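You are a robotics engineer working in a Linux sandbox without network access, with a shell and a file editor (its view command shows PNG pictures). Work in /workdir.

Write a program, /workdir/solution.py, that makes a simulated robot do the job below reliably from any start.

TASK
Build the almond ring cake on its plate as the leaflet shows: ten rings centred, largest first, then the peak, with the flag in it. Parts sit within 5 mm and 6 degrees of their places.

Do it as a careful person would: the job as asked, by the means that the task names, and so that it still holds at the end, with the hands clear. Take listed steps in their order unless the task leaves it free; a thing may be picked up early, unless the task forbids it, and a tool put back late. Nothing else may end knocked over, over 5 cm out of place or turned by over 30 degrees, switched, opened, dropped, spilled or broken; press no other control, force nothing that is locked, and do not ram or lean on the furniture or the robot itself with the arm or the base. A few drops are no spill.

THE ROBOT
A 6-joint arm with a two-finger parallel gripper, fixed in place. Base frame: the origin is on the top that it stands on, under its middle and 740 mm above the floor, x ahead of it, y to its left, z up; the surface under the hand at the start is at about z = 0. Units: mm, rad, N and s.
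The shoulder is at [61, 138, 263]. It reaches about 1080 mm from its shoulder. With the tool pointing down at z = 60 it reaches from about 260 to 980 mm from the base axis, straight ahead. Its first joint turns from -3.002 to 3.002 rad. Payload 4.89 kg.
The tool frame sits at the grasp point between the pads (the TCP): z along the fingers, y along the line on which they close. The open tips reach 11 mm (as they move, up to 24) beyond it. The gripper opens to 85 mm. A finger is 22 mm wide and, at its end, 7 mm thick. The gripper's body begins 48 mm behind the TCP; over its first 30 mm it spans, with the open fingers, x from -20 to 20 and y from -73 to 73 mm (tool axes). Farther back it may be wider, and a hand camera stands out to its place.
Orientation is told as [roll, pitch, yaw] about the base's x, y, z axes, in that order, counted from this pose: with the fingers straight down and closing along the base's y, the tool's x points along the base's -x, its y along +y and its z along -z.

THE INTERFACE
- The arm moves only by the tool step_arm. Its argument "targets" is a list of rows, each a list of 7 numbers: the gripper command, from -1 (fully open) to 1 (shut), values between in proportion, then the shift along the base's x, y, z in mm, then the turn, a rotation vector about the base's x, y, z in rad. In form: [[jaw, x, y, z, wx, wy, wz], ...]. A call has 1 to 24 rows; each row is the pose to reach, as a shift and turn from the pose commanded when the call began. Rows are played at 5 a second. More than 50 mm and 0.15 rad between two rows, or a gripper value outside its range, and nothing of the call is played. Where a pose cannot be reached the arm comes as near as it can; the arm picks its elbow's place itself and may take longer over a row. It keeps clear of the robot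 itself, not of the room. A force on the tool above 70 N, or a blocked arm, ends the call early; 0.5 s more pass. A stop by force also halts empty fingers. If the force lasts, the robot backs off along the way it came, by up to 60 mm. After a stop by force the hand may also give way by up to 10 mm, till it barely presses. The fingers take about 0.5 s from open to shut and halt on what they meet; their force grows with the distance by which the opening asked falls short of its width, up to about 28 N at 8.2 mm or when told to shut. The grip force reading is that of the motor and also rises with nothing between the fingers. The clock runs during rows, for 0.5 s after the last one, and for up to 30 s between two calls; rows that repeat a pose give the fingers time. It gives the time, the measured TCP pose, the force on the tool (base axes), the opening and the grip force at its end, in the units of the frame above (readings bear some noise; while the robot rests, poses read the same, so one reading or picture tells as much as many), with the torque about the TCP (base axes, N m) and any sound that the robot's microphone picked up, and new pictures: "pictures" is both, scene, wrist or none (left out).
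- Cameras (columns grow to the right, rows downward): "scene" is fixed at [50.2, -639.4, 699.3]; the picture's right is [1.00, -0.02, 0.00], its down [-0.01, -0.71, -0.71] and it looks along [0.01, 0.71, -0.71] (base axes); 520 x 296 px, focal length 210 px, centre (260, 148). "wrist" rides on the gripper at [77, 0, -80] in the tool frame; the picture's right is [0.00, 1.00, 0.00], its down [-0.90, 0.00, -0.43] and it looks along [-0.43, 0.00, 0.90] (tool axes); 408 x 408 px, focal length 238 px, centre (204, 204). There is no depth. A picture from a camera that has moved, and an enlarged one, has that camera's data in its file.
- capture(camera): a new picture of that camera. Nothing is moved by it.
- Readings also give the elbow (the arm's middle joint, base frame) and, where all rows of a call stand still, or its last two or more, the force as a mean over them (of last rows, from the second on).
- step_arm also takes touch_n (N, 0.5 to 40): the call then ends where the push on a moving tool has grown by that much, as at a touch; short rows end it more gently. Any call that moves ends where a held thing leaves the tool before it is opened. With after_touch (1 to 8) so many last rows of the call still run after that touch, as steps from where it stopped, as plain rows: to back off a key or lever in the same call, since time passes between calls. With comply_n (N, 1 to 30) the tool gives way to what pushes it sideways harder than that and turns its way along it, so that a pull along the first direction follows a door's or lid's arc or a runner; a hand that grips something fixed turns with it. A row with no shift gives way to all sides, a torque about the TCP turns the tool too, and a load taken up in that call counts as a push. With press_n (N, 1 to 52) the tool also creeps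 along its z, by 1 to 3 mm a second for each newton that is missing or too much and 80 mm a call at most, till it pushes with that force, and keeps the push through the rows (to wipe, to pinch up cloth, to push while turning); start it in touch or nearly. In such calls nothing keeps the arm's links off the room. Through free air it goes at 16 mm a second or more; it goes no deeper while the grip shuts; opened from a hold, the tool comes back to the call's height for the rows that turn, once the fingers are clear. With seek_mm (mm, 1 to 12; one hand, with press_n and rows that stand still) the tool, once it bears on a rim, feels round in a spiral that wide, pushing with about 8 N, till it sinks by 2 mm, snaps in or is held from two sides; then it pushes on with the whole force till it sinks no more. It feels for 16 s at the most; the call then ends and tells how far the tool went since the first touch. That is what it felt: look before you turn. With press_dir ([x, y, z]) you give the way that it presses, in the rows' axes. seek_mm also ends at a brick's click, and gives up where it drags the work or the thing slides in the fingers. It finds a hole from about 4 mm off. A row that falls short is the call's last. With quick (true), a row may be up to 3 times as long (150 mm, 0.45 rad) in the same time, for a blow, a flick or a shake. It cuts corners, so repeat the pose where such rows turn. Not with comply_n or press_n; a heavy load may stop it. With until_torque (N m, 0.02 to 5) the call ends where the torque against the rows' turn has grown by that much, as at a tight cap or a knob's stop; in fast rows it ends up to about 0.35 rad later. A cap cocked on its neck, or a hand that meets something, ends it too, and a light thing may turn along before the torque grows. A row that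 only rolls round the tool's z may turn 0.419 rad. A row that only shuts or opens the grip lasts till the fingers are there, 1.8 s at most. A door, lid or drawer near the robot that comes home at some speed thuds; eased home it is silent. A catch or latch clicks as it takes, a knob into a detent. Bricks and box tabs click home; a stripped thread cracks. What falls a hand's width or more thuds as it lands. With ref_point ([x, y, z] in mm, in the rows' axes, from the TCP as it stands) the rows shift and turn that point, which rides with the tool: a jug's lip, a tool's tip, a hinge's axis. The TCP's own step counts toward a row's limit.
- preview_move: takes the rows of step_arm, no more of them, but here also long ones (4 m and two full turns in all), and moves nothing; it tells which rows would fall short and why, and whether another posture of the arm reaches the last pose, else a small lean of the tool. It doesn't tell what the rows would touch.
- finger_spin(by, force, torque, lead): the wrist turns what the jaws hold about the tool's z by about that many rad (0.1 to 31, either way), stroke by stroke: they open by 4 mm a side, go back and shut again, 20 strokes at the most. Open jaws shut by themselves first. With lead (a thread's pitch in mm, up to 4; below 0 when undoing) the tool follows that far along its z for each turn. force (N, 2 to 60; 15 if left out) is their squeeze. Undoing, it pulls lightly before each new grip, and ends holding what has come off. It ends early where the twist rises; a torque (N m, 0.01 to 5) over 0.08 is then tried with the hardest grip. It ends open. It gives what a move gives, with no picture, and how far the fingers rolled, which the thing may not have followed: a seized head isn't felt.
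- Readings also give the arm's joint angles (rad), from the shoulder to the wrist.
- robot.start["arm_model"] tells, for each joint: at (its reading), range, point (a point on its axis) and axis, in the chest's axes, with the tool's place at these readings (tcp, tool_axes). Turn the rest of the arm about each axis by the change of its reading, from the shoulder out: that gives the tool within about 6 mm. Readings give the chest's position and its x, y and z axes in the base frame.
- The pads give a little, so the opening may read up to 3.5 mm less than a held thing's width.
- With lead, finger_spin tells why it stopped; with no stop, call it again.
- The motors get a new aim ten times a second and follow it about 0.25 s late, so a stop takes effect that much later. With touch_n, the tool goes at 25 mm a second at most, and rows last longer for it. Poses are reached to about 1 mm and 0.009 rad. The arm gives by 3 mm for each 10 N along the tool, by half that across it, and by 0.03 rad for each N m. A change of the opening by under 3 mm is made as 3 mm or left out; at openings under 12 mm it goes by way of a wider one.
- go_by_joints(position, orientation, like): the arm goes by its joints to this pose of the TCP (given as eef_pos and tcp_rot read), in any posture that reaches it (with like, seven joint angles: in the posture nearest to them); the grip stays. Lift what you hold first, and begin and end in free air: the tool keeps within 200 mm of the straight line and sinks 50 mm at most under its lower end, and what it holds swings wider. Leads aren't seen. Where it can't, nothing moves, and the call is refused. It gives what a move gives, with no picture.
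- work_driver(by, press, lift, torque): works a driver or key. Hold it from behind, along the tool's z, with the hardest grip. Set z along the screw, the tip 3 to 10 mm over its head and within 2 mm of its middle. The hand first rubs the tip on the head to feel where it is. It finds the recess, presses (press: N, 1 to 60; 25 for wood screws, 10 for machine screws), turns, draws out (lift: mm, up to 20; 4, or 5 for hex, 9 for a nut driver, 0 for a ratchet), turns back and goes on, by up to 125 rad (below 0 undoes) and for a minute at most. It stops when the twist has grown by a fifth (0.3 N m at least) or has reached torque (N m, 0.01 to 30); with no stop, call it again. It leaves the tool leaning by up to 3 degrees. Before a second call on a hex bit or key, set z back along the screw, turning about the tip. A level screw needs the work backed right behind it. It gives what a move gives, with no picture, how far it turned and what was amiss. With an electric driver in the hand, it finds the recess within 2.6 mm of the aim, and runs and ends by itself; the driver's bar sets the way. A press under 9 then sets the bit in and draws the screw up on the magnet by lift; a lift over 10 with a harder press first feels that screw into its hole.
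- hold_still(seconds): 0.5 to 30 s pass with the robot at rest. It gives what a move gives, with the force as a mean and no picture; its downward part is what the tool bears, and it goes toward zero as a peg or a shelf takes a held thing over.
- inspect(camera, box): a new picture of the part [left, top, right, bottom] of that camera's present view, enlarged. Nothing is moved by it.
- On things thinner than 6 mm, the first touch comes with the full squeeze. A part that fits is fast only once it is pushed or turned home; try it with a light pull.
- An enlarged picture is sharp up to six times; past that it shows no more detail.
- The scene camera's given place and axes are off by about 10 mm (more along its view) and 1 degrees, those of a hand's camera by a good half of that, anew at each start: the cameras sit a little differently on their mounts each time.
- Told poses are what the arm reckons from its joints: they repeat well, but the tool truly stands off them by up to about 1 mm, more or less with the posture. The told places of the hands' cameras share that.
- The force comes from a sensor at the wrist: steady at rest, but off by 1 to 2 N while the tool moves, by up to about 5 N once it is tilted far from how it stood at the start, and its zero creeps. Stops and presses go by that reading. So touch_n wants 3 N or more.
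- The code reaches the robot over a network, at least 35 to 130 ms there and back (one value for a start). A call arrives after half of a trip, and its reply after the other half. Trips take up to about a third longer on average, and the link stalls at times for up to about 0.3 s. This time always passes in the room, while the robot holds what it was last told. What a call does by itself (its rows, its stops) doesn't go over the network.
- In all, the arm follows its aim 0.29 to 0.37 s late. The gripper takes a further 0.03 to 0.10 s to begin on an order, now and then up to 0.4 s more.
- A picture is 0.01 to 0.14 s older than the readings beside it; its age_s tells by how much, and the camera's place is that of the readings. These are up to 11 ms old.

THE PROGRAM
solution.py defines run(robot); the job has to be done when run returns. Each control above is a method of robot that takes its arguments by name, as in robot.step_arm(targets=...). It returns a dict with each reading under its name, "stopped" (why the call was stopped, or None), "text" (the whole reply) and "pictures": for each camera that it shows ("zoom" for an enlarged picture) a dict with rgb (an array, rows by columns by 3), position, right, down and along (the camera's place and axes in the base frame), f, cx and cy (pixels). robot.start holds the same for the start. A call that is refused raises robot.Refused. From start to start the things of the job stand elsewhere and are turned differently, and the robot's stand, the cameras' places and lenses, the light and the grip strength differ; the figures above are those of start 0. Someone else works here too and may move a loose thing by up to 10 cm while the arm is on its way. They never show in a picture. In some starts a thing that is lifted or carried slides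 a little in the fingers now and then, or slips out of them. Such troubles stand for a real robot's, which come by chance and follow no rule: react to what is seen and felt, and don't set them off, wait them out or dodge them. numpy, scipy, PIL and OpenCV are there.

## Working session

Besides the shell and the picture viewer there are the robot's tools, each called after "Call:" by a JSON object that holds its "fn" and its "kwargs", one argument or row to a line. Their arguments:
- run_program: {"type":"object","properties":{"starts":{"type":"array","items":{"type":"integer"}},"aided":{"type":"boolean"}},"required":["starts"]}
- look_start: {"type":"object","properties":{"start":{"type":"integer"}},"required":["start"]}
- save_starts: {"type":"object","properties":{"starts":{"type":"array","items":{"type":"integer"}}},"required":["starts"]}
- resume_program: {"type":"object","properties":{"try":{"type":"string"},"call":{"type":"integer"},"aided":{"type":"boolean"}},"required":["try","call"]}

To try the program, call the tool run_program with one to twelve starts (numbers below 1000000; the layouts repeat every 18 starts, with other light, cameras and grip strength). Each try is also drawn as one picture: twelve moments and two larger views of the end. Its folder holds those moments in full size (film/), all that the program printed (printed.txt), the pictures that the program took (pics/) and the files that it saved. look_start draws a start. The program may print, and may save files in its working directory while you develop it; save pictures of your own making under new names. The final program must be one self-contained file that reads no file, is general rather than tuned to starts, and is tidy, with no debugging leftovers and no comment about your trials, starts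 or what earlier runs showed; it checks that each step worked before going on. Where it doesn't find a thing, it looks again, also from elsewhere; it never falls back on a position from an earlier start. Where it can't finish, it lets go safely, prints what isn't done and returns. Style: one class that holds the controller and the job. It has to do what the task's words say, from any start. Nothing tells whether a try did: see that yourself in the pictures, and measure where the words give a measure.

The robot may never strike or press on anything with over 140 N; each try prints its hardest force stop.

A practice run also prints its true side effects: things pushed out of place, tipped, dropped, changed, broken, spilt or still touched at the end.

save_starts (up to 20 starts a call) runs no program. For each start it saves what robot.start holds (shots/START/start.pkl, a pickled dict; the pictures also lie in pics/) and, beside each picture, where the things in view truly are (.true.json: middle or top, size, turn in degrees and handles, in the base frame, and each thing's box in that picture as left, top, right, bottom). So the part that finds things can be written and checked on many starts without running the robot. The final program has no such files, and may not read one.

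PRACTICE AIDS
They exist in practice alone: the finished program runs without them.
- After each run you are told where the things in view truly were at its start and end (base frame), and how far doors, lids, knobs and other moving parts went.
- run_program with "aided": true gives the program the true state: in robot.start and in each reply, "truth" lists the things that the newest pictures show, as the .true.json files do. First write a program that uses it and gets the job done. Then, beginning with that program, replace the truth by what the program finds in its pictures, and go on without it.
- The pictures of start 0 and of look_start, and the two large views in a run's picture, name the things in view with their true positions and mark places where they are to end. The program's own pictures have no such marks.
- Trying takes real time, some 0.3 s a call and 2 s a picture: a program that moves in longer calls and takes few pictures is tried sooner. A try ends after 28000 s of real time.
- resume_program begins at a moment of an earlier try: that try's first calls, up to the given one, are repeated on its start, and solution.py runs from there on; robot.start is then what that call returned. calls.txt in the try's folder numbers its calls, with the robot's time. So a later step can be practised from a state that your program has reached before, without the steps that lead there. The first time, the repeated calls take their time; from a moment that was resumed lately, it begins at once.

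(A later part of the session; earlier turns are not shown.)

```bash
cd /workdir; cat src/c_eye.py
```

```text
    # ------------------------------------------------------------------ pictures

    def snap(self):
        return self.make_view(self.robot.capture(camera="wrist")["pictures"]["wrist"])

    def make_view(self, picture):
        told = camera_pose(picture)
        red, green, blue = np.moveaxis(picture["rgb"] * self.gains, 2, 0)
        colours = np.dstack([np.minimum(red - blue, 2.5 * (green - blue)),
                             red - 2 * green + blue, blue - red])
        return Record(told=told, focal=picture["f"], colours=colours, red=red,
                      centre=np.array([picture["cx"], picture["cy"]]) - 0.5,
                      hand=told @ self.hand_in_camera, opening=self.reading["opening"])

    def camera(self, view):
        return view.told @ self.mount

    def project(self, view, points):
        seen = local(self.camera(view), points)
        return seen[..., :2] / np.maximum(seen[..., 2:], 1.0) * view.focal + view.centre

    def unproject(self, view, pixel, height):
        camera = self.camera(view)
        ray = camera[:3, :3] @ np.append((np.asarray(pixel) - view.centre) / view.focal, 1)
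        return camera[:3, 3] + ray * (height - camera[2, 3]) / min(ray[2], -0.05)

    def mask(self, view, hulls):
        """A picture that is zero within the hulls of point sets, and one elsewhere."""
        free = np.ones(view.red.shape, np.float32)
        for points in hulls:
            pixels = np.clip(self.project(view, points), -9999, 9999).astype(np.int32)
            cv2.fillConvexPoly(free, cv2.convexHull(pixels), 0)
        return free

    def free_of_hand(self, view):
        return self.mask(view, [carry_over(view.hand, box) for box in hand_boxes(view.opening)])

    def table_colours(self, view):
        """The view's colours without the hand and the leaflet's drawings."""
        free = self.free_of_hand(view)
        if self.leaflet is not None:
            sheet = grid((-LEAFLET_HALF, LEAFLET_HALF), [0], [0])
            sheet = carry_over(self.leaflet, np.vstack([sheet, sheet + LEAFLET_LENGTH * LEAFLET_SLOPE]))
            if local(self.camera(view), sheet)[:, 2].min() > 10:
                free *= self.mask(view, [sheet])
        return view.colours * free[..., None]

    def plan_view(self, view, image, corner, size, cell, height):
        """The image as it would lie on a level plane, in cells counted from a corner."""
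        xs, ys = np.meshgrid(np.arange(size) * cell + corner[0], np.arange(size) * cell + corner[1])
        return sample(image, self.project(view, np.dstack([xs, ys, np.full(xs.shape, height)])))

    def viewpoint(self, target, distance, yaw, lean, side):
        """A clear tool pose that has the target in plain sight, turned as nearly as can be as asked."""
        heading = np.arctan2(*(target - self.arm.base)[1::-1])
        choices = sorted(itertools.product((0, 0.4, -0.4, 0.9, -0.9, 1.5, -1.5), (0, 0.15, 0.3, 0.45, 0.6),
                                           (0, 50, 120)), key=lambda c: abs(c[0]) + 3 * c[1] + c[2] / 40)
        hands = []
        for turn, outward, farther in choices:
            hand = spin(heading, -outward) @ spin(yaw + turn, lean + SIGHT_UPRIGHT, side) @ TOOL_DOWN
            hand[:3, 3] = target - hand[:3, :3] @ (CAMERA_AT + (distance + farther) * CLEAR_SIGHT)
            hands.append(hand)
        return next((hand for hand, room in zip(hands, self.clearance(hands)) if room > 22), None)

    def look(self, *sights):
        """Pictures for (target, distance, yaw, lean, side), as far as the arm gets to take them."""
        views = []
        for sight in sights:
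            hand = self.viewpoint(*sight)
            way = None if hand is None else self.route(self.hand, hand)
            if way is not None:
                self.play(way)
                views.append(self.snap())
        return views

    # ------------------------------------------------------------------ fitting outlines

    def stands_out(self, part, eye, points, channels):
        """Which lines of sight pass by the other baked parts, against which no outline would show."""
        free = np.ones(len(points), bool)
        sight = unit(points - eye)
        for other in self.things(but=part) + [self.held] * (self.held not in (None, part)):
            middle = other.pose[:3, 3] + RING_HEIGHT / 2 * UP - eye
            depths = sight @ middle
            near = free & (channels != RED) & (middle @ middle - depths ** 2 < (other.radius + 8) ** 2)
            if other is not self.plate and near.any():
                depths = depths[near, None] + np.arange(-other.radius - 8, other.radius + 8, 3.0)
                probes = eye + sight[near, None] * depths[..., None]
                free[near] = (part_distance(other, probes, exact=True) > (other is self.flag)).all(1)
        return free

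    def edges(self, view, part, frame, reach):
        """Seeks the part's outline in a view, up to reach on either side of where frame puts it."""
        eye = self.camera(view)[:3, 3]
        model, normals, channels = outline(part, local(frame, eye))
        points, normals = carry_over(frame, model), normals @ frame[:3, :3].T
        pixel = max(local(self.camera(view), frame[:3, 3])[2], 40) / view.focal
        half = int(np.ceil(max(reach / pixel, 1.5) * 2))
        offsets = np.arange(-half - 6, half + 7) * pixel / 2
        pixels = self.project(view, points[:, None] + normals[:, None] * offsets[:, None])
        free = sample(self.free_of_hand(view), pixels) > 0.99
        rows = np.arange(len(points))
        values = sample(view.colours, pixels)[rows, :, channels]
        if part.kind in ("ring", "peak"):
            values = ndimage.grey_closing(values, (1, int(3.0 / pixel) | 1))      # fills in the icing
        if part is self.plate:
            width = max(2.0, 2.4 / pixel)
            drop = -ndimage.gaussian_filter1d(values, width, axis=1, order=2) * width ** 2
            plain = drop > 3.5
        else:
            drop = -ndimage.gaussian_filter1d(values, 1.5, axis=1, order=1) * 5
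            plain = (drop > 14) & (np.roll(ndimage.maximum_filter1d(values, 5, axis=1), 3, axis=1) > 40)
        usable = ndimage.minimum_filter1d(free, 9, axis=1)
        seen = usable[:, half + 6].copy()
        seen[seen] = self.stands_out(part, eye, (points + 2.5 * pixel * normals)[seen], channels[seen])
        crest = (drop >= np.roll(drop, 1, axis=1)) & (drop >= np.roll(drop, -1, axis=1))
        strength = np.where(usable & crest & plain, drop, 0)
        strength *= 1 - 0.5 * (offsets / offsets[-7]) ** 2
        best = strength[:, 6:-6].argmax(1) + 6
        before, at, after = (drop[rows, best + shift] for shift in (-1, 0, 1))
        fine = np.clip((before - after) / (2 * np.minimum(before - 2 * at + after, -1e-6)), -0.5, 0.5)
        found = seen & (strength[rows, best] > 0)
        places = points + normals * (offsets[best] + fine * pixel / 2)[:, None]
        return Record(model=model[found], normals=normals[found], places=places[found], pixel=pixel,
                      seen=seen.sum(), total=len(points), view=view)

    @staticmethod
    def misses(edges, frame):
        return ((edges.places - carry_over(frame, edges.model)) * edges.normals).sum(1)

    def agreement(self, part, view, frame):
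        """How many outline points a view could show, and how many of them it does show."""
        edges = self.edges(view, part, frame, 2.0)
        close = abs(self.misses(edges, frame)) < 0.45 + 0.6 * edges.pixel
        return edges.seen, close.sum()

    def fit(self, part, views, start, reach, doubt):
        """The pose near start that fits the views best, and how much of its outline they bear out.

        A held part moves about the pinch, in the tool's axes, and looks squashed between the pads.
        """
        pivot, prior, firmness = pose(start[:3, 3]), np.zeros(7), np.maximum(doubt, 1e-5) ** -2.0
        if part is self.held:
            pivot = views[0].hand @ pose((tip_reach(views[0].opening) - 5) * UP)
            prior[6] = 2 * doubt[6]
        elif part is not self.flag:
            pivot, firmness[5] = start, 1e10        # a turn about a round part's axis does not show
        state = prior.copy()

        def placed(squash):
            return pivot @ np.diag([1, 1 - squash, 1, 1]) @ pose(state[:3], state[3:6]) @ np.linalg.inv(pivot) @ start

        for span in (reach, reach * 0.6, max(reach * 0.3, 2.0), 2.0):
            found = [self.edges(view, part, placed(state[6]), span) for view in views]
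            for _ in range(3):
                frame = placed(state[6])
                matrix, vector = np.diag(firmness), (prior - state) * firmness
                for edges in found:
                    misses, normals = self.misses(edges, frame), edges.normals @ pivot[:3, :3]
                    arms = local(pivot, carry_over(frame, edges.model)) - state[:3]
                    slopes = np.column_stack([normals, np.cross(arms, normals), -(arms * normals)[:, 1]])
                    scale = 0.2 * span + 0.3 * edges.pixel
                    weights = 0.1 / scale ** 2 / (1 + (misses / scale) ** 2)
                    matrix += slopes.T @ (slopes * weights[:, None])
                    vector += slopes.T @ (misses * weights)
                state += np.linalg.solve(matrix, vector)
        seen, met = np.sum([self.agreement(part, view, placed(state[6])) for view in views], axis=0)
        return Record(pose=placed(0.0), seen=seen, share=met / max(seen, 40))

    def settle(self, part, views, start, reach):
        """Fits a part at rest. A round one is taken to lie level unless a tilt fits clearly better."""
        if len(views) < 2:
            return self.fit(part, views, start, reach, LEVEL)
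        if part is self.flag:
            return self.fit(part, views, start, reach, ANYHOW)
        flat = self.fit(part, views, righted(start), reach, FLAT)
        if part is self.plate or self.convincing(part, flat):
            return flat
        tilted = self.fit(part, views, start, reach, ANYHOW)
        return tilted if tilted.share > flat.share + 0.1 else flat

    def convincing(self, part, fit):
        """Whether a fit leaves no need to try others. A round part on its seat can only lie level."""
        on_seat = part is not self.flag and np.linalg.norm(fit.pose[:3, 3] - self.seat(part)) < 6
        return fit.share > (SURE if on_seat and fit.seen > 60 else CERTAIN)

    def has_slid(self, before, after):
        """Whether the held part's markings have left the pixels that they had in an earlier view."""
        part, cover = self.held, np.zeros(before.red.shape, np.float32)
        centres = carry_over(before.hand @ self.hold, part.body[:, :3])
        radii = (part.body[:, 3] + 1) * before.focal / local(self.camera(before), centres)[:, 2].clip(30)
        for pixel, radius in zip(self.project(before, centres).astype(int).tolist(), radii):
            cv2.circle(cover, pixel, int(radius), 1, -1)
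        marks = []
        for view in (before, after):
            tint = view.colours[..., RED if part is self.flag else BAKED].clip(0) / (view.red + 20)
            marks.append(cv2.morphologyEx(cv2.GaussianBlur(tint, (0, 0), 0.7), cv2.MORPH_BLACKHAT,
                                          np.ones((15, 15) if part is self.flag else (7, 7), np.uint8)))
        marked = (marks[0] > 0.2) & (cover * self.free_of_hand(before) > 0)
        self.kept = np.minimum(marks[1][marked] / marks[0][marked], 1).sum() / max(marked.sum(), 1), marked.sum()
        return np.minimum(marks[1][marked] / marks[0][marked], 1).sum() < 0.58 * marked.sum()

    # ------------------------------------------------------------------ finding things

    def round_guesses(self, part, view, height):
        """Places on a level where the view shows something like this round part."""
        cell, eye = 2.0, self.camera(view)[:3, 3]
        size = int(2.3 * max(eye[2] - height, 20) / cell)
        corner = self.unproject(view, view.centre * (1, 0.7), height)[:2] - size * cell / 2
        plate = part.kind == "plate"
        image = self.table_colours(view)[..., BLUE if plate else BAKED]
        plan = self.plan_view(view, image, corner, size, cell, height + (0 if plate else 9))
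        inner, outer = -20 if part is self.peak else part.radius - RING_WALL, part.radius
        if plate:
            plan = 5 * np.clip(cv2.morphologyEx(plan, cv2.MORPH_TOPHAT, np.ones((5, 5), np.uint8)), 0, 30)
            inner, outer = PLATE_LINE - 3, PLATE_LINE + 3
        steps = np.arange(-(outer // cell) - 6, outer // cell + 7) * cell
        radius = np.hypot(*np.meshgrid(steps, steps))
        on = (radius >= inner) & (radius <= outer)
        off = (radius >= inner - 9) & (radius <= outer + 9) & ((radius < inner - 2) | (radius > outer + 2))
        response = cv2.filter2D(plan, -1, on / on.sum() - off / off.sum())
        guesses = []
        for _ in range(3):
            row, column = np.unravel_index(response.argmax(), response.shape)
            if response[row, column] < 18:
                break
            guesses.append(pose((corner[0] + column * cell, corner[1] + row * cell, height)))
            cv2.circle(response, (int(column), int(row)), 8, 0, -1)
        return guesses

    def flag_guesses(self, view, views, heights):
        """Poses, lying or standing, that put the flag's cloth on a red patch of one of the views."""
        red = cv2.GaussianBlur(self.table_colours(view)[..., RED], (0, 0), 1.0)
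        patches = cv2.morphologyEx((red > 55).astype(np.uint8), cv2.MORPH_CLOSE, np.ones((9, 9), np.uint8))
        _, _, stats, middles = cv2.connectedComponentsWithStats(patches)
        largest = np.argsort(-stats[1:, cv2.CC_STAT_AREA])[:3] + 1
        attitudes = [(0, 0)] + list(itertools.product((-np.pi / 2, np.pi / 2), (-0.4, 0, 0.4)))
        turns = np.array([spin(yaw, 0, tip) @ spin(roll)
                          for yaw in np.radians(range(0, 360, 8)) for tip, roll in attitudes])
        marks = ((RED, 1, grid((7, 21, 29), [0], (19, 34))),
                 (RED, -1, np.vstack([grid([14], [0], (19, 26.5, 34)), grid((7, 25), [0], (10, 26.5, 43))])),
                 (BAKED, 1, grid([0], [0], (-20, -13, -3, 3))),
                 (BAKED, -0.5, grid((-8, 8), [0], (-20, -14))))
        images = [cv2.GaussianBlur(each.colours, (0, 0), 1.0) for each in views]
        scored = []
        for middle, height in itertools.product(middles[largest], heights):
            frames = turns.copy()
            frames[:, :3, 3] = self.unproject(view, middle, height) - turns[:, :3, :3] @ CLOTH_MIDDLE
            score = np.where(frames[:, 2, 3] > 0, 0.0, -np.inf)
            for (channel, sign, points), (each, image) in itertools.product(marks, zip(views, images)):
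                places = points @ frames[:, :3, :3].transpose(0, 2, 1) + frames[:, None, :3, 3]
                score += sign * np.clip(sample(image, self.project(each, places))[..., channel], 0, 150).mean(1)
            scored += [(score[index], frames[index]) for index in np.argsort(-score)[:2]]
        return [frame for _, frame in sorted(scored, key=lambda pair: -pair[0])[:3]]

    def showing(self, views, frame):
        """Those of the views whose picture takes in a place."""
        return [view for view in views
                if (abs(self.project(view, frame[:3, 3]) - view.centre) < view.centre).all()]

    def spot(self, part, views, levels=(BOARD_TOP,)):
        """Fits for a part that lies on one of the levels or near its last place, the best first."""
        guesses = [] if part.pose is None else [part.pose]
        for view in views:
            if part.kind == "flag":
                heights = [level + up for level in levels for up in (-4, 4, 14)]
                heights.append(HOLDER_TOP + BEAD_HALF + CLOTH_MIDDLE[2])
                heights += [carry_over(frame, CLOTH_MIDDLE)[2] for frame in guesses[:1]]
                guesses += self.flag_guesses(view, views, heights)
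                continue
            for guess in (guess for level in levels for guess in self.round_guesses(part, view, level)):
                if all(np.linalg.norm(guess[:3, 3] - other[:3, 3]) > 5 for other in guesses):
                    guesses.append(guess)
        fits = []
        for guess in guesses:
            showing = self.showing(views, guess)
            if showing:
                fits.append(self.settle(part, showing, guess, 4.0 if part is self.flag else 8.0))
        return sorted((fit for fit in fits if self.possible(part, fit.pose)), key=lambda fit: -fit.share)

    def possible(self, part, frame):
        """Whether a part could be there without sinking into the table, the plate or the cake."""
        if part is self.plate:
            return True
        body = carry_over(frame, part.body[:, :3])
        gaps = [part_distance(other, body, exact=True) for other in [self.plate] + self.parts[:self.level]
                if other is not part]
        return (np.min(gaps + [body[:, 2]], axis=0) - part.body[:, 3]).min() > -6

    def find_leaflet(self, views):
        """Finds the leaflet by its rows of brown drawings between blank gutters."""
        cell, size, pad = 7.0, 290, 45
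        corner = np.array([-450.0, -1015.0])
        images = [cv2.GaussianBlur(np.clip(view.colours[..., BAKED], 0, 70), (0, 0), 1.5) for view in views]
        plans = {way: [self.plan_view(view, image, corner, size, cell, way * LEAFLET_SLOPE[2])
                       for view, image in zip(views, images)] for way in LEAFLET_DRAWINGS}
        masks = {way: [self.plan_view(view, self.free_of_hand(view), corner, size, cell, way * LEAFLET_SLOPE[2])
                       for view in views] for way in LEAFLET_DRAWINGS}

        def shifted(plan, shift):
            column, row = np.round(shift[:2] / cell).astype(int) + pad
            return plan[..., row:row + size - 2 * pad, column:column + size - 2 * pad]

        inks = {way: np.array(plans[way]) * masks[way] for way in plans}
        blanks = {way: np.where(np.array(masks[way]) > 0.99, plans[way], 70).astype(np.float32) for way in plans}
        best, leaflet = 0.0, None
        for yaw in np.radians(np.arange(0, 360, 2.5)):
            turn, score = spin(yaw)[:3, :3], 0.0
            gutter = turn[:, 0] * LEAFLET_GUTTER
            for way, xs in LEAFLET_DRAWINGS.items():
                for x in xs:
                    place = turn @ (way * LEAFLET_SLOPE + (x, 0, 0))
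                    blank = np.maximum(shifted(blanks[way], place - gutter), shifted(blanks[way], place + gutter))
                    score = score + np.maximum((shifted(inks[way], place) - blank).max(0), 0)
            if score.max() > best:
                row, column = np.unravel_index(score.argmax(), score.shape)
                best, leaflet = score.max(), pose((*(corner + (np.array([column, row]) + pad) * cell), 0)) @ spin(yaw)
        return leaflet if best > 15 * sum(len(xs) for xs in LEAFLET_DRAWINGS.values()) else None

    def holes(self, views, middle, reach):
        """Places on a level round a point, and how much they look like a hole in something brown."""
        cell, size = 0.5, int(4 * reach)
        disc = cv2.getStructuringElement(cv2.MORPH_ELLIPSE, (21, 21))
        corner, darkness = middle[:2] - reach, np.inf
        for view in views:
            red, baked = (self.plan_view(view, image, corner, size, cell, middle[2])
                          for image in (view.red, view.colours[..., BAKED].copy()))
            around, brown = (cv2.morphologyEx(plan, cv2.MORPH_CLOSE, disc) for plan in (red, baked))
            depth = (brown > 20) * (around - red) / (around + 10)
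            darkness = np.minimum(darkness, cv2.GaussianBlur(depth, (0, 0), 3))
        xs, ys = np.meshgrid(np.arange(size) * cell + corner[0], np.arange(size) * cell + corner[1])
        return np.dstack([xs, ys, np.full(xs.shape, middle[2])]).reshape(-1, 3), darkness.ravel()

    def find_holder(self, views):
        """Notes the flag's wooden holder, known by its black hole, if it stands near the flag."""
        places, darkness = self.holes(views, np.append(self.flag.pose[:2, 3], HOLDER_TOP), 70)
        darkness[self.distance_from_things(places - 10 * UP) < HOLDER_RADIUS - 1] = 0
        if darkness.max() > HOLE:
            wall = spokes(14) * (HOLDER_RADIUS - 2.5) + places[darkness.argmax()]
            self.holder = balls(np.vstack([wall - depth * UP for depth in (2, 7, 12)]), 3.0)

    def find_mouth(self, view):
        """Brings the peak's place up to date by its hole; tells whether the view shows that."""
        mouth = carry_over(self.peak.pose, (PEAK_HEIGHT - 0.5) * UP)
        places, darkness = self.holes([view], mouth, 16)
        darkness[np.linalg.norm(places - mouth, axis=1) > 8] = 0
        if darkness.max() > HOLE:
            self.peak.pose = pose(places[darkness.argmax()] - mouth) @ self.peak.pose
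        return darkness.max() > HOLE

    def calibrate(self, views):
        """Finds the camera's mount, and the plate, from views of the plate; tells how well they agree."""
        self.mount = np.eye(4)
        starts = [self.spot(self.plate, [view], [PLATE_TOP]) for view in views]
        if not all(starts):
            return 0.0
        starts = [fits[0].pose for fits in starts]
        doubt = np.array([100, 100, 1.5, 6, 6, 6, 0.015, 0.015, 0.015])
        state = np.zeros(9)
        origin = np.append(starts[0][:2, 3], PLATE_TOP)
        for scale in (3.0, 0.5, 0.3):
            matrix, vector = np.diag(doubt ** -2), -state / doubt ** 2
            frame = pose(origin + state[:3])
            for view, start in zip(views, starts):
                edges = self.edges(view, self.plate, start if scale > 1 else frame, 2.5)
                camera, misses = self.camera(view), self.misses(edges, frame)
                normals = edges.normals @ camera[:3, :3]
                slopes = np.hstack([edges.normals, -normals, -np.cross(local(camera, edges.places), normals)])
                weights = 0.3 / (1 + (misses / scale) ** 2) / min(scale, 0.5) ** 2
                matrix += slopes.T @ (slopes * weights[:, None])
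                vector += slopes.T @ (misses * weights)
            state += np.linalg.solve(matrix, vector)
            self.mount = pose(state[3:6], state[6:])
        self.plate.pose = pose(origin + state[:3])
        counts = np.array([self.agreement(self.plate, view, self.plate.pose) for view in views])
        return (counts[:, 1] / np.maximum(counts[:, 0], 50)).min()
```

```bash
cd /workdir; sed -n 1,330p src/d_job.py
```

```text
    # ------------------------------------------------------------------ the first look, the leaflet

    def overview(self, places, swing=0.0):
        """Pictures of the work top from high up."""
        return self.look(*[(self.arm.base * (1, 1, 0) + spin(heading + swing)[:3, 0] * distance, 560, yaw, 0, 0)
                           for heading, distance, yaw in places])

    def survey(self):
        """Finds leaflet and plate, calibrates the camera, makes room for the arm, finds the parts."""
        self.rise(max(SAFE_HEIGHT - self.hand[2, 3], 1), 40)
        views = []
        for swing in (0.0, 0.3, 0.6):
            views += self.overview(AHEAD, swing)
            leaflet = self.find_leaflet(views)
            plates = [fit for fit in self.spot(self.plate, views, [PLATE_TOP]) if fit.share > 0.2]
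            if plates and leaflet is not None:
                break
        else:
            raise LookupError("the plate or the leaflet is not to be seen")
        self.note_leaflet(leaflet)
        self.plate.pose = pose((*plates[0].pose[:2, 3], PLATE_TOP))
        for turn in (0.0, 0.3, -0.3):
            middle = self.plate.pose[:3, 3]
            close = self.look(*[(middle + (0, aside, 0), distance, yaw + turn, lean, side)
                                for aside, distance, yaw, lean, side in CALIBRATION])
            if len(close) > 4 and self.calibrate(close) > SURE:
                break
        else:
            raise LookupError("the pictures of the plate do not agree")
        self.recheck_leaflet(views, 0.0)
        self.leaflet_home = self.leaflet
        views = self.make_room() or views
        self.take_stock(views + self.overview(TO_THE_RIGHT), self.parts)
        self.first_places = [part.pose[:3, 3].copy() for part in self.things()
                             if part.kind == "ring" and tilt_of(part.pose) < 0.1]

    def recheck_leaflet(self, views, slack):
        leaflet = self.find_leaflet(views)
        if leaflet is not None and np.linalg.norm((leaflet - self.leaflet)[:3, 3]) > slack:
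            self.note_leaflet(leaflet)

    def shift_leaflet(self, by):
        """Takes the leaflet by its top edge, moves it along itself just off the table, and looks."""
        edge = self.leaflet @ pose(LEAFLET_LENGTH * LEAFLET_SLOPE) @ spin(0, 0, -np.pi / 6)
        way, back = pose(by * self.leaflet[:3, 0]), pose((0, 0, -70))
        grips = np.array([edge @ spin(0, lean) @ spin(turn) @ TOOL_DOWN
                          for lean in (0, 0.2, -0.2, 0.4, -0.4, 0.6, -0.6) for turn in (0, np.pi)])
        grips = grips[np.min([self.clearance(hands @ back, 60) for hands in (grips, way @ grips)], 0) > 15]
        grips = grips[self.posture(grips).able & self.posture(way @ grips).able]
        if not len(grips):
            raise LookupError("the leaflet is in the arm's way and cannot be taken")
        grip = grips[abs(self.posture(grips[:2]).angles[:, 3]).argmin()]
        self.opening = 60.0
        self.travel(grip @ back)
        if not self.move(grip, 5.0, 4.0):
            self.set_opening(0, 4)
            self.move(pose(3 * UP) @ grip, 2.0)
            self.move(pose(3 * UP) @ way @ grip, 5.0, 6.0)
            self.move(pose(-3 * UP) @ self.hand, 1.5, 4.0)
            self.note_leaflet(pose((self.hand - grip)[:3, 3] * (1, 1, 0)) @ self.leaflet)
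            self.set_opening(60.0, 4)
        self.move(self.hand @ back, 12.0)
        self.opening = FULLY_OPEN
        views = self.overview(AHEAD)
        self.recheck_leaflet(views, 15.0)
        return views

    def make_room(self):
        """Moves the leaflet out of the shoulder's sweep; gives the pictures taken after that."""
        views = []
        for _ in range(3):
            if self.least_swing <= -np.pi:
                break
            views = self.shift_leaflet(min(range(-300, 301, 3), key=lambda by: (
                self.swing_limit(self.leaflet @ pose((by, 0, 0)), 10.0), abs(by))))
        return views

    def put_leaflet_back(self):
        for _ in range(3):
            by = local(self.leaflet, self.leaflet_home[:3, 3])[0]
            if abs(by) < 20:
                break
            self.shift_leaflet(by)

    # ------------------------------------------------------------------ keeping track of the parts

    def seat(self, part):
        """The point where a part belongs."""
        return self.plate.pose[:3, 3] + part.seat * UP

    def seated(self, part, slack, lean):
        off = part.pose[:3, 3] - self.seat(part)
        return np.hypot(off[0], off[1]) < slack and abs(off[2]) < 3.5 and tilt_of(part.pose) < lean

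    def planted(self):
        """Whether the flag's pin is in the peak."""
        tip = local(self.peak.pose, carry_over(self.flag.pose, PIN_END * UP))
        return np.hypot(tip[0], tip[1]) < 5 and 0 < tip[2] < 18 and tilt_of(self.flag.pose) < 0.35

    def on_plate(self, frame, beyond=0.0):
        return np.linalg.norm((frame - self.plate.pose)[:2, 3]) < PLATE_RADIUS + beyond

    def cake_top(self):
        return self.plate.pose[2, 3] + self.level * RING_HEIGHT

    def loose(self):
        return [part for part in self.parts[self.level:] if part is not self.held]

    def take_stock(self, views, parts):
        """Notes where the views show the parts; each place goes to the part that fits it best."""
        finds = [(fit, part) for part in parts for fit in self.spot(part, views) if fit.share > LIKELY]
        taken = []
        for fit, part in sorted(finds, key=lambda find: -find[0].share):
            rivals = [other for other in taken if other is part or self.flag not in (part, other)
                      and np.linalg.norm((other.pose - fit.pose)[:3, 3]) < 12]
            if not rivals:
                part.pose = fit.pose
                taken.append(part)

    def levels(self, part):
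        """The heights on which a part may lie."""
        heights = {BOARD_TOP, PLATE_TOP, max(round(part.pose[2, 3]), 0)}
        if self.on_plate(part.pose, 100):
            heights |= {round(self.cake_top()), round(self.cake_top() - RING_HEIGHT)}
        return sorted(heights)

    def search(self, part, views):
        """The best fit for a part: at its last place, else anywhere in the views, else leaning."""
        fits = [self.settle(part, views, part.pose, 5.0)]
        if fits[0].share < CERTAIN and part is self.flag and self.on_plate(part.pose):
            perch = pose(carry_over(self.peak.pose, (PEAK_HEIGHT + BEAD_HALF) * UP))
            fits += [self.settle(part, views, perch @ spin(yaw, 0.06), 4.0)
                     for yaw in np.radians(range(0, 360, 10))]
        if not any(self.convincing(part, fit) for fit in fits):
            fits += self.spot(part, views, self.levels(part))
        best = max(fits, key=lambda fit: fit.share)
        if best.share > 0.25 and part is not self.flag and not self.convincing(part, best):
            starts = [righted(best.pose) @ pose(part.radius * tilt / 2 * UP, tilt * axis)
                      for axis in spokes(6) for tilt in (0.25, 0.55)]
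            fits = [self.fit(part, views, start, 8.0, ANYHOW) for start in starts]
            fits = [fit for fit in fits if fit.share > best.share + 0.1 and self.possible(part, fit.pose)]
            best = max([best] + fits, key=lambda fit: fit.share)
        return best

    def close_look(self, part, yaw):
        """Measures a part near its last known place; tells whether it is there."""
        for _ in range(3):
            target = carry_over(part.pose, 10 * UP)
            leans = ((0, 0.6), (0, 0), (0, -0.6)) if self.on_plate(part.pose) else ((0, 0.5), (0, 0))
            if part is self.flag and tilt_of(part.pose) < LYING:
                leans = ALL_SIDES
            views = self.look(*[(target, 150 + 1.5 * part.radius, yaw, *lean) for lean in leans])
            if len(views) < 2:
                return False
            found = self.search(part, views)
            if found.share < SURE:
                return False
            moved = np.linalg.norm((found.pose - part.pose)[:3, 3]) > 25
            part.pose = found.pose
            if not moved:
                if part is self.flag or not self.seated(part, 5.0, UPRIGHT):
                    self.check_neighbours(part, views)
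                return True
        return False

    def check_neighbours(self, part, views):
        """Brings up to date the places of the loose parts round a part, and of what bears the flag."""
        missing = []
        for other in self.loose() + [self.peak] * (self.parts[self.level] is self.flag):
            showing = [] if other is part or other.pose is None else self.showing(views, other.pose)
            if showing:
                found = self.settle(other, showing, other.pose, 6.0)
                if found.share > SURE and found.seen > 40:
                    other.pose = found.pose
                elif found.seen > 60 and other in self.loose():
                    missing.append(other)
        self.take_stock(views, missing)
        if part is self.flag and not self.on_plate(part.pose):
            self.find_holder(views)

    def locate(self, part):
        """Finds a part: where it was, else round that place, else anywhere on the work top."""
        for attempt, yaw in enumerate((0.0, 1.2, -1.2, 0.0, 0.6)):
            if attempt == 1 and part.pose is not None:
                views = self.look(*[(part.pose[:3, 3], 400, yaw, 0.0, side) for side in (0.4, -0.4)])
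                fits = self.spot(part, views, self.levels(part))
                if fits and fits[0].share > LIKELY:
                    part.pose = fits[0].pose
            elif attempt > 1 or part.pose is None:
                self.take_stock(self.overview(AHEAD + TO_THE_RIGHT, 0.2 * yaw), self.loose())
            if part.pose is not None and self.close_look(part, yaw):
                return
        raise LookupError(f"the {part.name} is not to be found")

    def inspect_cake(self):
        """Looks at the cake from all sides; goes back to the first part that is out of its place."""
        target = self.plate.pose[:3, 3] + self.level * RING_HEIGHT / 2 * UP
        views = self.look(*[(target, 300, 0.0, *lean) for lean in ALL_SIDES])
        plates = [fit for fit in self.spot(self.plate, views, [PLATE_TOP]) if fit.share > SURE]
        if not plates:
            raise RuntimeError("the plate is not to be seen")
        shift = (plates[0].pose - self.plate.pose)[:3, 3] * (1, 1, 0)
        for part in [self.plate] + self.parts[:self.level]:
            part.pose = pose(shift) @ part.pose
        for level, part in reversed(list(enumerate(self.parts[:self.level]))):
            on_top = level == self.level - 1
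            if on_top:
                found = self.settle(part, views, part.pose, 6.0)
            else:
                found = self.fit(part, views, part.pose, 6.0, LEVEL)
            if found.share > SURE:
                part.pose = found.pose
            if not self.seated(part, 4.6, 0.1) or (on_top and found.share < SURE):
                self.level = level
        self.cake_in_doubt = False

    def lying_on(self, part):
        """The loose part that has to come off this one first, or else the part itself."""
        body = carry_over(part.pose, part.body[:, :3])
        for other in self.loose():
            if other is not part and other.pose is not None:
                higher = carry_over(other.pose, other.body[:, :3])[:, 2].mean() > body[:, 2].mean() + 1
                touching = (part_distance(other, body) < part.body[:, 3] + 3).any()
                if higher and touching and part_distance(other, body + 10 * UP).min() < part.body[:, 3].max() - 5:
                    return self.lying_on(other)
        return part

    # ------------------------------------------------------------------ taking a part

    def round_grips(self, part):
        """Large rings are taken by the wall, small ones and the peak across."""
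        if part.radius >= 40:
            hole = np.sqrt((part.radius - RING_WALL) ** 2 - (FINGER_WIDTH / 2) ** 2)
            width, play = part.radius - hole, 14
            offsets = (part.radius - width / 2, width / 2 - part.radius)
        else:
            width, play, offsets = 2 * part.radius, 18, (0,)
        for yaw, offset, tilt in itertools.product(np.radians(range(0, 360, 15)), offsets, TILTS):
            frame = part.pose @ spin(yaw) @ pose((0, offset, 8))
            for depth in (5.5, 3.0):
                yield Record(hand=pinch(frame, tilt, width, depth), width=width,
                             opening=min(width + play, FULLY_OPEN), cost=3 * abs(tilt) + 5.5 - depth)

    def flag_grips(self, flag):
        """The flag is taken by its bead: across the pole if it lies, beside the cloth if it stands."""
        lying = tilt_of(flag.pose) > LYING
        along, width = flag.pose[:3, 2 if lying else 0], 2 * BEAD_RADIUS
        shifts = (0, -5, 5, -9) if lying else (0,)
        for turn, skew, tilt, play, shift in itertools.product((0, np.pi), (0, 0.15, -0.15), TILTS,
                                                               (14, 8), shifts):
            if abs(shift) * abs(tilt) < 3.7 and (shift <= 0 or abs(tilt) > 0.3):      # off the cloth
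                frame = pose(flag.pose[:3, 3] + shift * along) @ spin(np.arctan2(along[1], along[0]))
                hand = pinch(frame @ spin(turn + skew), tilt, width, 4.8)
                cloth_hides_pin = not lying and hand[:3, 0] @ along > 0
                yield Record(hand=hand, width=width, opening=width + play,
                             cost=3 * abs(tilt) + 6 * abs(skew) + 0.1 * (14 - play) + 0.3 * abs(shift)
                             + 0.5 * cloth_hides_pin)

    def choose_grip(self, part):
        """The grip with the most room for fingers and arm, and from which the part can be seated."""
        grips = list(self.flag_grips(part) if part is self.flag else self.round_grips(part))
        hands = np.array([grip.hand for grip in grips])
        wide = max(grip.opening for grip in grips)
        arm_room = np.minimum(self.clearance(hands, wide, at_work=True),
                              self.clearance(pose(HOVER * UP) @ hands, wide, at_work=True))
        twists = self.posture(hands).angles[:, 3]
        floor = min((carry_over(part.pose, part.body[:, :3])[:, 2] - part.body[:, 3]).min(), BOARD_TOP)
        snags, choices = np.vstack([self.holder, self.snags]), []
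        for grip, room, twist in zip(grips, arm_room, twists):
            if room < 4:
                continue
            fingers = finger_balls(grip.opening)
            centres = carry_over(grip.hand, fingers[:, :3])
            way = centres + np.array([0, 6, 12, 19, 26])[:, None, None] * UP
            gap = (self.distance_from_things(way, but=part) - fingers[:, 3]).min()
            if gap > -1 and (centres[:, 2] - fingers[:, 3]).min() > floor:
                gaps = np.linalg.norm(way[..., None, :] - snags[:, :3], axis=-1) - snags[:, 3] - fingers[:, 3:]
                gap = gaps.min(initial=gap)
                grip.hold = np.linalg.inv(grip.hand) @ part.pose
                grip.cost += (0.15 * abs(twist) + 3 * max(1 - gap / 10, 0) ** 2 + 2 * max(2 - gap, 0)
                              + 2 * max(1 - room / 45, 0) ** 2)
                choices.append(grip)
        if not choices:
            raise RuntimeError(f"there is no room to grip the {part.name}")
        choices = sorted(choices, key=lambda grip: grip.cost)
        if part is self.flag is self.parts[self.level]:
            return min(choices[:20], key=lambda grip: grip.cost + 3 * (not self.can_seat(part, grip.hold)))
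        return choices[0]

    def can_seat(self, part, hold):
        if part is self.flag and headroom(hold) > 9.5:
            return False
        return self.setting(pose(self.seat(part)), hold) is not None

    def pick(self, part):
        grip = self.choose_grip(part)
        self.opening = grip.opening
        self.travel(pose(HOVER * UP) @ grip.hand)
        if part is not self.flag or tilt_of(part.pose) > LYING:
            found = self.fit(part, [self.snap()], part.pose, 6.0, LEVEL)
            moved = np.linalg.norm((found.pose - part.pose)[:3, 3]) > 3
            if found.seen > 40 and (found.share < LIKELY or moved):
                raise RuntimeError(f"the {part.name} has moved")
        if self.lower(grip.hand) > 2.0:
            tips = grid((-8, 0, 8), np.array([-1, 1]) * (self.opening / 2 + 3.5), [tip_reach(self.opening)])
            self.snags = np.vstack([self.snags, balls(carry_over(self.hand, tips), 1.0)])
            raise RuntimeError(f"something is in the way of the fingers at the {part.name}")
        self.squeeze(part, grip.width)
        if not self.holding() or self.reading["opening"] > grip.width + 4:
            self.set_opening(grip.opening)
            raise RuntimeError(f"the fingers missed the {part.name}")
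        self.held, self.hold, self.misses_with_hold = part, grip.hold, 0
        self.hold[:3, 3] += local(self.hand, grip.hand[:3, 3]) * (1, 0, 1)
        if part is self.flag:                   # the pads turn the pole into their middle plane
            pole = self.hold[:3, 2]
            self.hold[:3, :3] = (pose(turn=np.cross(pole, unit(pole * (1, 0, 1)))) @ self.hold)[:3, :3]

    def squeeze(self, part, width):
        """Closes the fingers: firmly on the wooden flag, gently on a baked part."""
        short = 6.0 if part is self.flag else 2.3 if width < 25 else 3.4
        for attempt in range(4):
            self.set_opening(width - short)
            force = self.reading["gripper_force"]
            if part is self.flag or GENTLE[0] <= force <= GENTLE[1] or attempt == 3:
                return
            short += np.clip((np.mean(GENTLE) - force) / 2.6, -2.0, 1.5)
            self.set_opening(self.reading["opening"] + 4)

    def lower(self, goal):
```

```bash
cd /workdir; sed -n '331,$p' src/d_job.py
```

```text
        """Goes down to a pose, the last of the way slowly; tells how far above it a touch stops the tool."""
        near = pose(min(8.0, (self.hand - goal)[2, 3]) * UP) @ goal
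        touched = self.play(self.line(self.hand, near, 5.0) + self.line(near, goal, 3.0), TOUCH)
        return (self.hand - goal)[2, 3] if touched else 0.0

    # ------------------------------------------------------------------ setting a part down

    def measure_hold(self):
        """Notes how the held part sits in the fingers; gives the view, or None if it tells nothing."""
        part, view = self.held, self.snap()
        part.pose = start = view.hand @ self.hold
        if part is self.flag and edge_on(local(start, self.camera(view)[:3, 3]), 0.25):
            return None
        doubt = PINCHED_FLAG if part is self.flag else PINCHED_CAKE
        found = self.fit(part, [view], start, 3.0, doubt)
        if found.share < CERTAIN:
            pinch_point = view.hand @ pose((tip_reach(view.opening) - 5) * UP)
            starts = [pinch_point @ pose((x, 0, z), (0, turn, 0)) @ np.linalg.inv(pinch_point) @ start
                      for x, z, turn in itertools.product((-5, 0, 5), (0, 5), (-0.2, 0, 0.2))]
            found = max([found] + [self.fit(part, [view], each, 5.0, doubt) for each in starts],
                        key=lambda fit: fit.share)
        slides = carry_over(found.pose, part.body[:, :3]) - carry_over(start, part.body[:, :3])
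        if found.share > SURE and np.linalg.norm(slides, axis=1).mean() > (0.5 if part is self.flag else 1.8):
            part.pose, self.hold = found.pose, np.linalg.inv(view.hand) @ found.pose
        return view

    def setting(self, target, hold):
        """The best tool pose that sets a part, held so, on target, turned anyhow about the upright."""
        hands = np.array([pose(target[:3, 3]) @ spin(yaw) @ pose(-target[:3, 3]) @ target @ np.linalg.inv(hold)
                          for yaw in np.radians(range(0, 360, 10))])
        back = hands @ pose((0, 0, -HOVER))
        room = np.min([self.clearance(each, at_work=True) for each in (hands, back, pose(HOVER * UP) @ hands)], 0)
        angles = self.posture(hands).angles
        cost = (0.15 * abs(angles - self.posture(self.hand[None]).angles).sum(1) + 0.15 * abs(angles[:, 3])
                + abs(angles[:, 2]) + 4 * np.maximum(1 - room / 70, 0) ** 2)
        return hands[np.where(room > 8, cost, np.inf).argmin()] if room.max() > 8 else None

    def bring(self, target, height):
        """Carries the held part over a target; gives the tool pose that sets it there."""
        goal = self.setting(target, self.hold)
        if goal is None:
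            raise RuntimeError(f"the {self.held.name} cannot be set down as it is held")
        self.travel(pose(height * UP) @ goal)
        return goal

    def go_beside_plate(self):
        """Holds the part next to the plate, where the camera sees it against the work top."""
        middle, around = (self.hand @ self.hold)[:3, 3], spokes(24)
        shifts = (self.plate.pose[:3, 3] + around * (PLATE_RADIUS + self.held.radius + 12) - middle) * (1, 1, 0)
        hands = np.array([pose(shift) @ self.hand for shift in shifts])
        cost = np.linalg.norm(shifts, axis=1) + 40 * (around @ self.hand[:3, 0])
        if self.on_plate(pose(middle), self.held.radius) or cost.min() > 60:
            for hand in hands[np.argsort(cost)[:10]]:
                way = self.route(self.hand, hand) if self.clearance([hand])[0] > 5 else None
                if way is not None:
                    self.play(way)
                    return

    def set_down(self, way, gap):
        """Follows a way that ends a gap over the held part's place and lets go, unless it meets something."""
        part = self.held
        if self.play(way, TOUCH, let_go=True):
            if (self.hand - way[-1])[2, 3] > 6:
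                raise RuntimeError(f"the {part.name} met something above its place")
            self.play([pose(1.5 * UP) @ self.hand], let_go=True)
        part.pose = pose(-gap * UP) @ part.pose
        if part is self.flag:
            self.move(self.hand @ pose((0, 0, -HOVER)), 8.0)
        else:
            self.rise(HOVER)

    def drop_in_place(self, goal):
        """Lets the held part go just above where a tool pose would set it, so that nothing is pressed."""
        self.set_down(self.line(self.hand, pose(LET_GO * UP) @ goal, 5.0), LET_GO)

    def put_on_cake(self):
        """Brings the held part over its seat, checks that neither has moved, and sets it there."""
        part = self.held
        self.misses_with_hold += 1
        self.go_beside_plate()
        before = self.measure_hold()
        goal = self.bring(pose(self.seat(part)), APPROACH + 8 * (part is self.flag))
        view = self.snap()
        if before is not None and self.has_slid(before, view):
            raise RuntimeError(f"the {part.name} has slid in the fingers")
        plate = self.fit(self.plate, [view], self.plate.pose, 5.0, LEVEL)
        if plate.seen > 40 and (plate.share < LIKELY or np.linalg.norm((plate.pose - self.plate.pose)[:2, 3]) > 3):
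            self.cake_in_doubt = True
            raise RuntimeError("the plate has moved")
        if part is not self.flag:
            self.drop_in_place(goal)
        elif self.find_mouth(view):
            self.plant_flag()
        else:
            self.cake_in_doubt = True
            raise RuntimeError("the hole in the peak is not to be seen")

    def plant_flag(self):
        """Sets the held flag upright in the peak, and draws the peak to the middle with the pin.

        The hole is wider than the pin, and the cloth's weight tips the flag unless it is let go
        without a drop, with the pin against the side of the hole that is away from the cloth.
        """
        now = self.hand @ self.hold
        perch = carry_over(self.peak.pose, (PEAK_HEIGHT + BEAD_HALF) * UP)
        resting = now[2, 3] - 4 * tilt_of(now) - 0.3        # a leaning bead stands on its rim
        height = min(resting, perch[2] + headroom(self.hold))
        middle, cloth = np.append(self.plate.pose[:2, 3], height), righted(now)[:3, 0]
        places = [(*perch[:2], max(now[2, 3], height + 1.2)), (*perch[:2], height + 1.2),
                  middle + 1.5 * cloth + 1.2 * UP, middle - 1.2 * cloth + 1.2 * UP, middle - 1.4 * cloth]
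        corners = [self.hand] + [pose(place - now[:3, 3]) @ righted(now) @ np.linalg.inv(self.hold)
                                 for place in places]
        way = [hand for a, b in zip(corners[:-1], corners[1:]) for hand in self.line(a, b, 1.3) + [b]]
        self.set_down(way, height - perch[2])

    def free_place(self, part):
        """A spot on the work top with room for a part; by choice one where a ring has lain."""
        places = np.array([(a + b) / 2 for a, b in itertools.combinations_with_replacement(self.first_places, 2)])
        between = np.array([a is not b for a, b in itertools.combinations_with_replacement(self.first_places, 2)])
        room = self.distance_from_things(places + 8 * UP) - part.radius
        for other in self.things():
            room = np.minimum(room, np.linalg.norm((places - other.pose[:3, 3])[:, :2], axis=1)
                              - other.radius - part.radius)
        reach = np.linalg.norm((places - self.arm.base)[:, :2], axis=1)
        way = np.linalg.norm(places - self.hand[:3, 3], axis=1)
        return places[np.argmax(np.minimum(room, 40) - 20 * between - way / 30 - abs(reach - 600) / 15)]

    def put_aside(self):
        """Lays the held part on a free spot; the flag as flat as the hand can turn it."""
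        part, attitude = self.held, np.eye(4)
        if part is self.flag:
            self.measure_hold()
            pole = TOOL_DOWN[:3, :3] @ self.hold[:3, 2]
            attitude = spin(0, np.clip(np.arctan(pole[2] / (pole[0] or 1e-9)), -0.8, 0.8)) @ TOOL_DOWN @ self.hold
            attitude[:3, 3] = 0
            attitude[2, 3] = (part.body[:, 3] - carry_over(attitude, part.body[:, :3])[:, 2]).max()
        target = self.bring(pose(self.free_place(part)) @ attitude, APPROACH) @ self.hold
        self.measure_hold()
        self.drop_in_place(target @ np.linalg.inv(self.hold))

    # ------------------------------------------------------------------ the job

    def in_place(self, part):
        """Whether a part sits well; after some tries, whether it sits well enough."""
        slack, lean = (3.8, UPRIGHT) if self.tries < 8 else (4.4, 0.09)
        return self.seated(part, slack, lean) and (part is not self.flag or self.seated(self.peak, slack, 0.1))

    def advance(self):
        """Counts the next part if it is in its place, else does the next step towards that."""
        part = self.parts[self.level]
        self.tries += 1
        if self.held is None:
            self.opening = FULLY_OPEN
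            self.locate(part)
            if self.in_place(part) and not self.cake_in_doubt:
                self.level, self.tries = self.level + 1, 0
                return
            planted = part is self.flag and self.planted()
            on_plate = self.on_plate(part.pose)
            if self.cake_in_doubt and (planted or self.seated(part, 5.0, UPRIGHT) or not on_plate):
                self.inspect_cake()
                return
            self.cake_in_doubt |= on_plate and np.linalg.norm(part.pose[:3, 3] - self.seat(part)) > 12
            self.pick(self.lying_on(part))
            if planted:
                self.plant_flag()
                return
            self.rise(LIFT)
        if (self.held is part and not self.cake_in_doubt and self.misses_with_hold < 4
                and self.can_seat(part, self.hold)):
            self.put_on_cake()
        else:
            self.put_aside()

    def build(self):
        for _ in range(120):
            try:
                if self.level < len(self.parts):
                    self.advance()
                    continue
                self.inspect_cake()
                if self.level == len(self.parts):
                    return
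            except RuntimeError as trouble:
                print(f"Trying again: {trouble}.")
                self.rise(LIFT)
            if self.tries > 20:
                break
        raise LookupError("it will not stay in its place")

    def attempt(self, step):
        try:
            step()
        except Exception as trouble:
            print(f"Stopped: {trouble}.")
            return False
        return True

    def work(self):
        """Does the job, or as much of it as can be done, and leaves the hand empty and clear."""
        if self.attempt(self.survey):
            self.attempt(self.build)
        if self.held is not None and not self.attempt(self.put_aside):
            self.held = None
            self.set_opening(FULLY_OPEN)
        if self.leaflet_home is not None and not self.attempt(self.put_leaflet_back):
            print("Not done: the leaflet is not back in its place.")
        self.attempt(lambda: self.rise(max(SAFE_HEIGHT - self.hand[2, 3], 1), 30))
        if self.level < len(self.parts):
            print("Not done: " + ", ".join(part.name for part in self.parts[self.level:]) + ".")


def run(robot):
    CakeBuilder(robot).work()
```

```bash
cd /workdir; for d in runs/031_* runs/02[5-9]_*; do echo "== $d"; grep squeeze $d/printed.txt | awk '{printf "%s %s %s %s %s | ", $5,$7,$8,$9,$11}'; echo; done | cut -c1-900; head -30 runs/031_start21/calls.txt; ls runs/031_start21 | head -20
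```

```text
== runs/031_start21
w18.2 17.5 18.8 2.9 7 | 
== runs/031_start28
w18.2 15.9 17.9 6.7 1 | w18.3 16.7 18.7 4.9 5 | w18.3 16.7 18.5 6.7 3 | w18.4 16.1 18.5 6.7 1 | w18.6 16.3 17.9 6.8 1 | w18.9 16.6 18.7 6.4 1 | w19.3 17.0 18.7 5.9 1 | w19.8 17.5 19.5 6.6 1 | w70.0 66.6 68.9 5.1 1 | w60.0 56.6 58.5 5.2 1 | w50.0 44.5 46.3 6.5 5 | w50.0 45.2 47.6 4.4 3 | w38.0 34.0 35.6 4.8 3 | w13.0 7.0 12.7 16.7 1 | w13.0 7.0 12.7 15.3 1 | 
== runs/031_start29
w18.2 15.9 18.7 5.6 1 | w18.3 16.0 17.7 4.2 1 | w18.4 15.6 17.7 4.8 3 | w18.6 16.3 18.5 4.6 1 | w18.9 16.6 18.7 4.3 1 | w19.3 16.3 18.7 5.5 3 | w19.8 16.9 19.5 6.2 3 | w70.0 65.9 68.4 4.7 3 | w60.0 55.7 58.5 5.8 3 | w50.0 46.6 48.9 4.4 1 | w38.0 34.6 36.4 4.4 1 | w13.0 7.0 12.7 16.8 1 | w13.0 7.0 12.7 17.8 1 | w13.0 7.0 12.7 17.7 1 | 
== runs/031_start32
w18.2 18.4 18.9 2.9 7 | w18.2 16.7 18.5 6.8 5 | w18.3 17.6 18.9 4.3 7 | w18.4 16.5 18.1 5.9 5 | w18.6 16.2 18.1 6.2 5 | w18.9 17.2 18.9 5.1 3 | w19.3 17.0 18.9 5.1 1 | w19.8 17.9 19.6 5.5 5 | w70.0 66.6 68.8 5.7 1 | w60.0 56.6 58.1 5.6 1 | w50.0 46.6 48.5 5.7 1 | w38.0 34.6 35.9 5.6 1 | w13.0 7.0 12.9 24.8 1 | 
== runs/025_start0

== runs/026_start0
w13.0 7.0 12.8 16.6 1 | w13.0 7.0 12.8 16.9 1 | w13.0 7.0 12.8 15.9 1 | w13.0 7.0 12.8 16.5 1 | w13.0 7.0 12.8 16.5 1 | w13.0 7.0 12.8 16.5 1 | w13.0 7.0 12.8 16.3 1 | w13.0 7.0 12.8 17.1 1 | w13.0 7.0 12.8 16.4 1 | w13.0 7.0 12.8 15.9 1 | 
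== runs/027_start1
w18.2 15.9 16.8 4.3 1 | w18.3 16.0 17.9 6.8 1 | w18.4 17.0 18.4 6.0 5 | w18.6 17.6 18.4 4.4 3 | w18.9 16.6 18.4 6.0 1 | w19.3 17.0 18.9 6.4 1 | w19.8 17.5 19.5 6.0 1 | w70.0 66.6 68.0 5.4 1 | w60.0 57.1 58.9 5.5 3 | w50.0 45.1 46.7 5.7 5 | w38.0 34.6 36.5 6.2 1 | w13.0 7.0 12.8 23.6 1 | w13.0 7.0 12.8 23.7 1 | w13.0 7.0 12.8 24.1 1 | w13.0 7.0 12.8 23.6 1 | w13.0 7.0 12.8 21.8 1 | w13.0 7.0 12.8 23.7 1 | w13.0 7.0 12.8 23.5 1 | w13.0 7.0 12.8 23.4 1 | 
== runs/027_start10
w18.2 15.9 18.0 5.9 1 | w18.3 16.9 18.8 4.7 3 | w18.4 16.1 18.4 5.6 1 | w18.6 16.3 18.4 5.8 1 | w18.9 16.6 18.8 5.9 1 | w19.3 17.0 18.8 5.9 1 | w19.8 17.5 19.6 5.7 1 | w70.0 66.6 69.2 4.7 1 | w60.0 56.6 58.9 4.5 1 | w50.0 45.7 46.8 5.5 3 | w38.0 34.6 36.4 4.9 1 | 
== runs/027_start11
w18.2 16.7 18.7 5.5 3 | w18.3 15.2 17.2 4.8 3 | w18.4 16.1 17.9 4.6 1 | w18.4 16.1 18.3 6.3 1 | w18.6 16.3 17.9 4.6 1 | w18.9 16.6 18.7 5.6 1 | w19.3 17.0 18.7 5.9 1 | w19.8 17.5 19.5 5.3 1 | w70.0 66.0 68.2 4.4 3 | w60.0 56.6 58.9 4.7 1 | w50.0 46.6 48.4 4.7 1 | w38.0 34.0 36.3 4.8 3 | 
== runs/027_start12
w18.2 15.9 17.6 4.8 1 | w18.3 17.1 18.4 6.8 5 | w18.4 17.1 18.4 4.5 5 | w18.6 17.4 18.4 5.3 3 | w18.9 17.3 18.8 5.2 3 | w19.3 17.0 18.8 6.1 1 | w19.8 18.0 19.6 5.3 3 | w70.0 65.4 67.2 4.9 3 | w60.0 55.9 57.6 5.3 3 | w50.0 42.9 44.0 5.1 7 | w38.0 34.6 36.4 5.6 1 | w13.0 7.0 12.8 25.9 1 | w13.0 7.0 12.8 25.7 1 | w13.0 7.0 12.8 25.5 1 | w13.0 7.0 12.8 27.6 1 | w13.0 7.0 12.8 27.3 1 | w13.0 7.0 12.8 26.3 1 | w13.0 7.0 12.8 26.2 1 | w13.0 7.0 12.8 26.3 1 | w13.0 7.0 12.8 26.7 1 | 
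== runs/027_start2
w18.2 17.4 18.8 4.2 3 | w18.3 16.0 16.8 5.2 1 | w18.4 16.1 17.2 5.5 1 | w18.6 16.6 18.0 3.9 7 | w18.9 17.2 18.8 4.5 3 | w19.3 17.0 18.8 6.6 1 | w19.8 18.7 19.6 4.2 5 | w70.0 64.3 66.0 4.3 5 | w60.0 55.1 56.4 6.4 5 | w50.0 43.3 44.8 5.4 7 | w38.0 33.2 34.8 5.3 5 | w13.0 7.0 12.8 22.4 1 | w13.0 7.0 12.8 22.9 1 | w13.0 7.0 12.8 23.0 1 | w13.0 7.0 12.8 22.6 1 | w13.0 7.0 12.8 22.9 1 | w13.0 7.0 12.8 21.8 1 | w13.0 7.0 12.8 23.2 1 | w38.0 33.7 35.6 6.7 3 | w13.0 7.0 12.8 23.3 1 | w13.0 7.0 12.8 24.1 1 | w13.0 7.0 12.8 23.1 1 | w13.0 7.0 12.8 22.5 1 | w13.0 7.0 12.8 22.9 1 | w38.0 33.6 35.6 5.0 3 | w50.0 46.6 48.0 5.0 1 | w50.0 44.3 46.0 4.2 5 | w50.0 42.6 44.4 4.2 7 | w50.0 42.5 44.0 4.4 7 | w50.0 42.7 42.4 0.3 7 | 
== runs/027_start3
w18.2 16.4 18.5 6.5 3 | w18.3 16.0 18.7 6.8 1 | w18.4 16.1 18.5 6.0 1 | w18.4 15.4 17.6 4.9 3 | w18.6 16.3 18.7 5.8 1 | w18.9 16.6 18.5 5.4 1 | w19.3 17.0 18.7 5.2 1 | w19.8 17.5 20.0 4.5 1 | w70.0 65.1 66.9 4.2 3 | w60.0 56.6 58.3 6.6 1 | 
== runs/028_start2
w13.0 7.0 12.8 23.1 1 | w13.0 7.0 12.8 18.6 1 | w13.0 7.0 12.8 22.6 1 | w13.0 7.0 12.8 22.3 1 | w13.0 7.0 12.8 22.5 1 | w13.0 7.0 12.8 23.5 1 | w13.0 7.0 12.8 22.3 1 | w13.0 7.0 12.8 22.6 1 | w13.0 7.0 12.8 22.8 1 | w13.0 7.0 12.8 17.7 1 | w13.0 7.0 12.8 21.7 1 | 
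== runs/029_start2
w13.0 7.0 12.8 23.3 1 | w13.0 7.0 12.8 23.2 1 | w13.0 7.0 12.8 18.8 1 | w13.0 7.0 12.8 23.0 1 | w13.0 7.0 12.8 18.0 1 | 
1 2.2 s step_arm
2 7.0 s step_arm
3 7.0 s capture
4 11.4 s step_arm
5 11.4 s capture
6 14.4 s step_arm
7 14.4 s capture
8 20.0 s step_arm
9 21.2 s step_arm
10 21.2 s capture
11 25.2 s step_arm
12 25.3 s capture
13 29.3 s step_arm
14 29.3 s capture
15 33.7 s step_arm
16 33.7 s capture
17 36.9 s step_arm
18 37.0 s capture
19 40.5 s step_arm
20 40.6 s capture
21 43.4 s step_arm
22 43.4 s capture
23 47.4 s step_arm
24 47.4 s capture
25 51.4 s step_arm
26 51.5 s capture
27 52.4 s capture
28 58.0 s step_arm
29 60.8 s step_arm
30 64.7 s step_arm
calls.txt
film
film.png
pics
printed.txt
s0053.pkl
s0072.pkl
s0156.pkl
solution.py
v001.pkl
v002.pkl
v003.pkl
v004.pkl
v005.pkl
v006.pkl
v007.pkl
v008.pkl
v009.pkl
v010.pkl
v011.pkl
```

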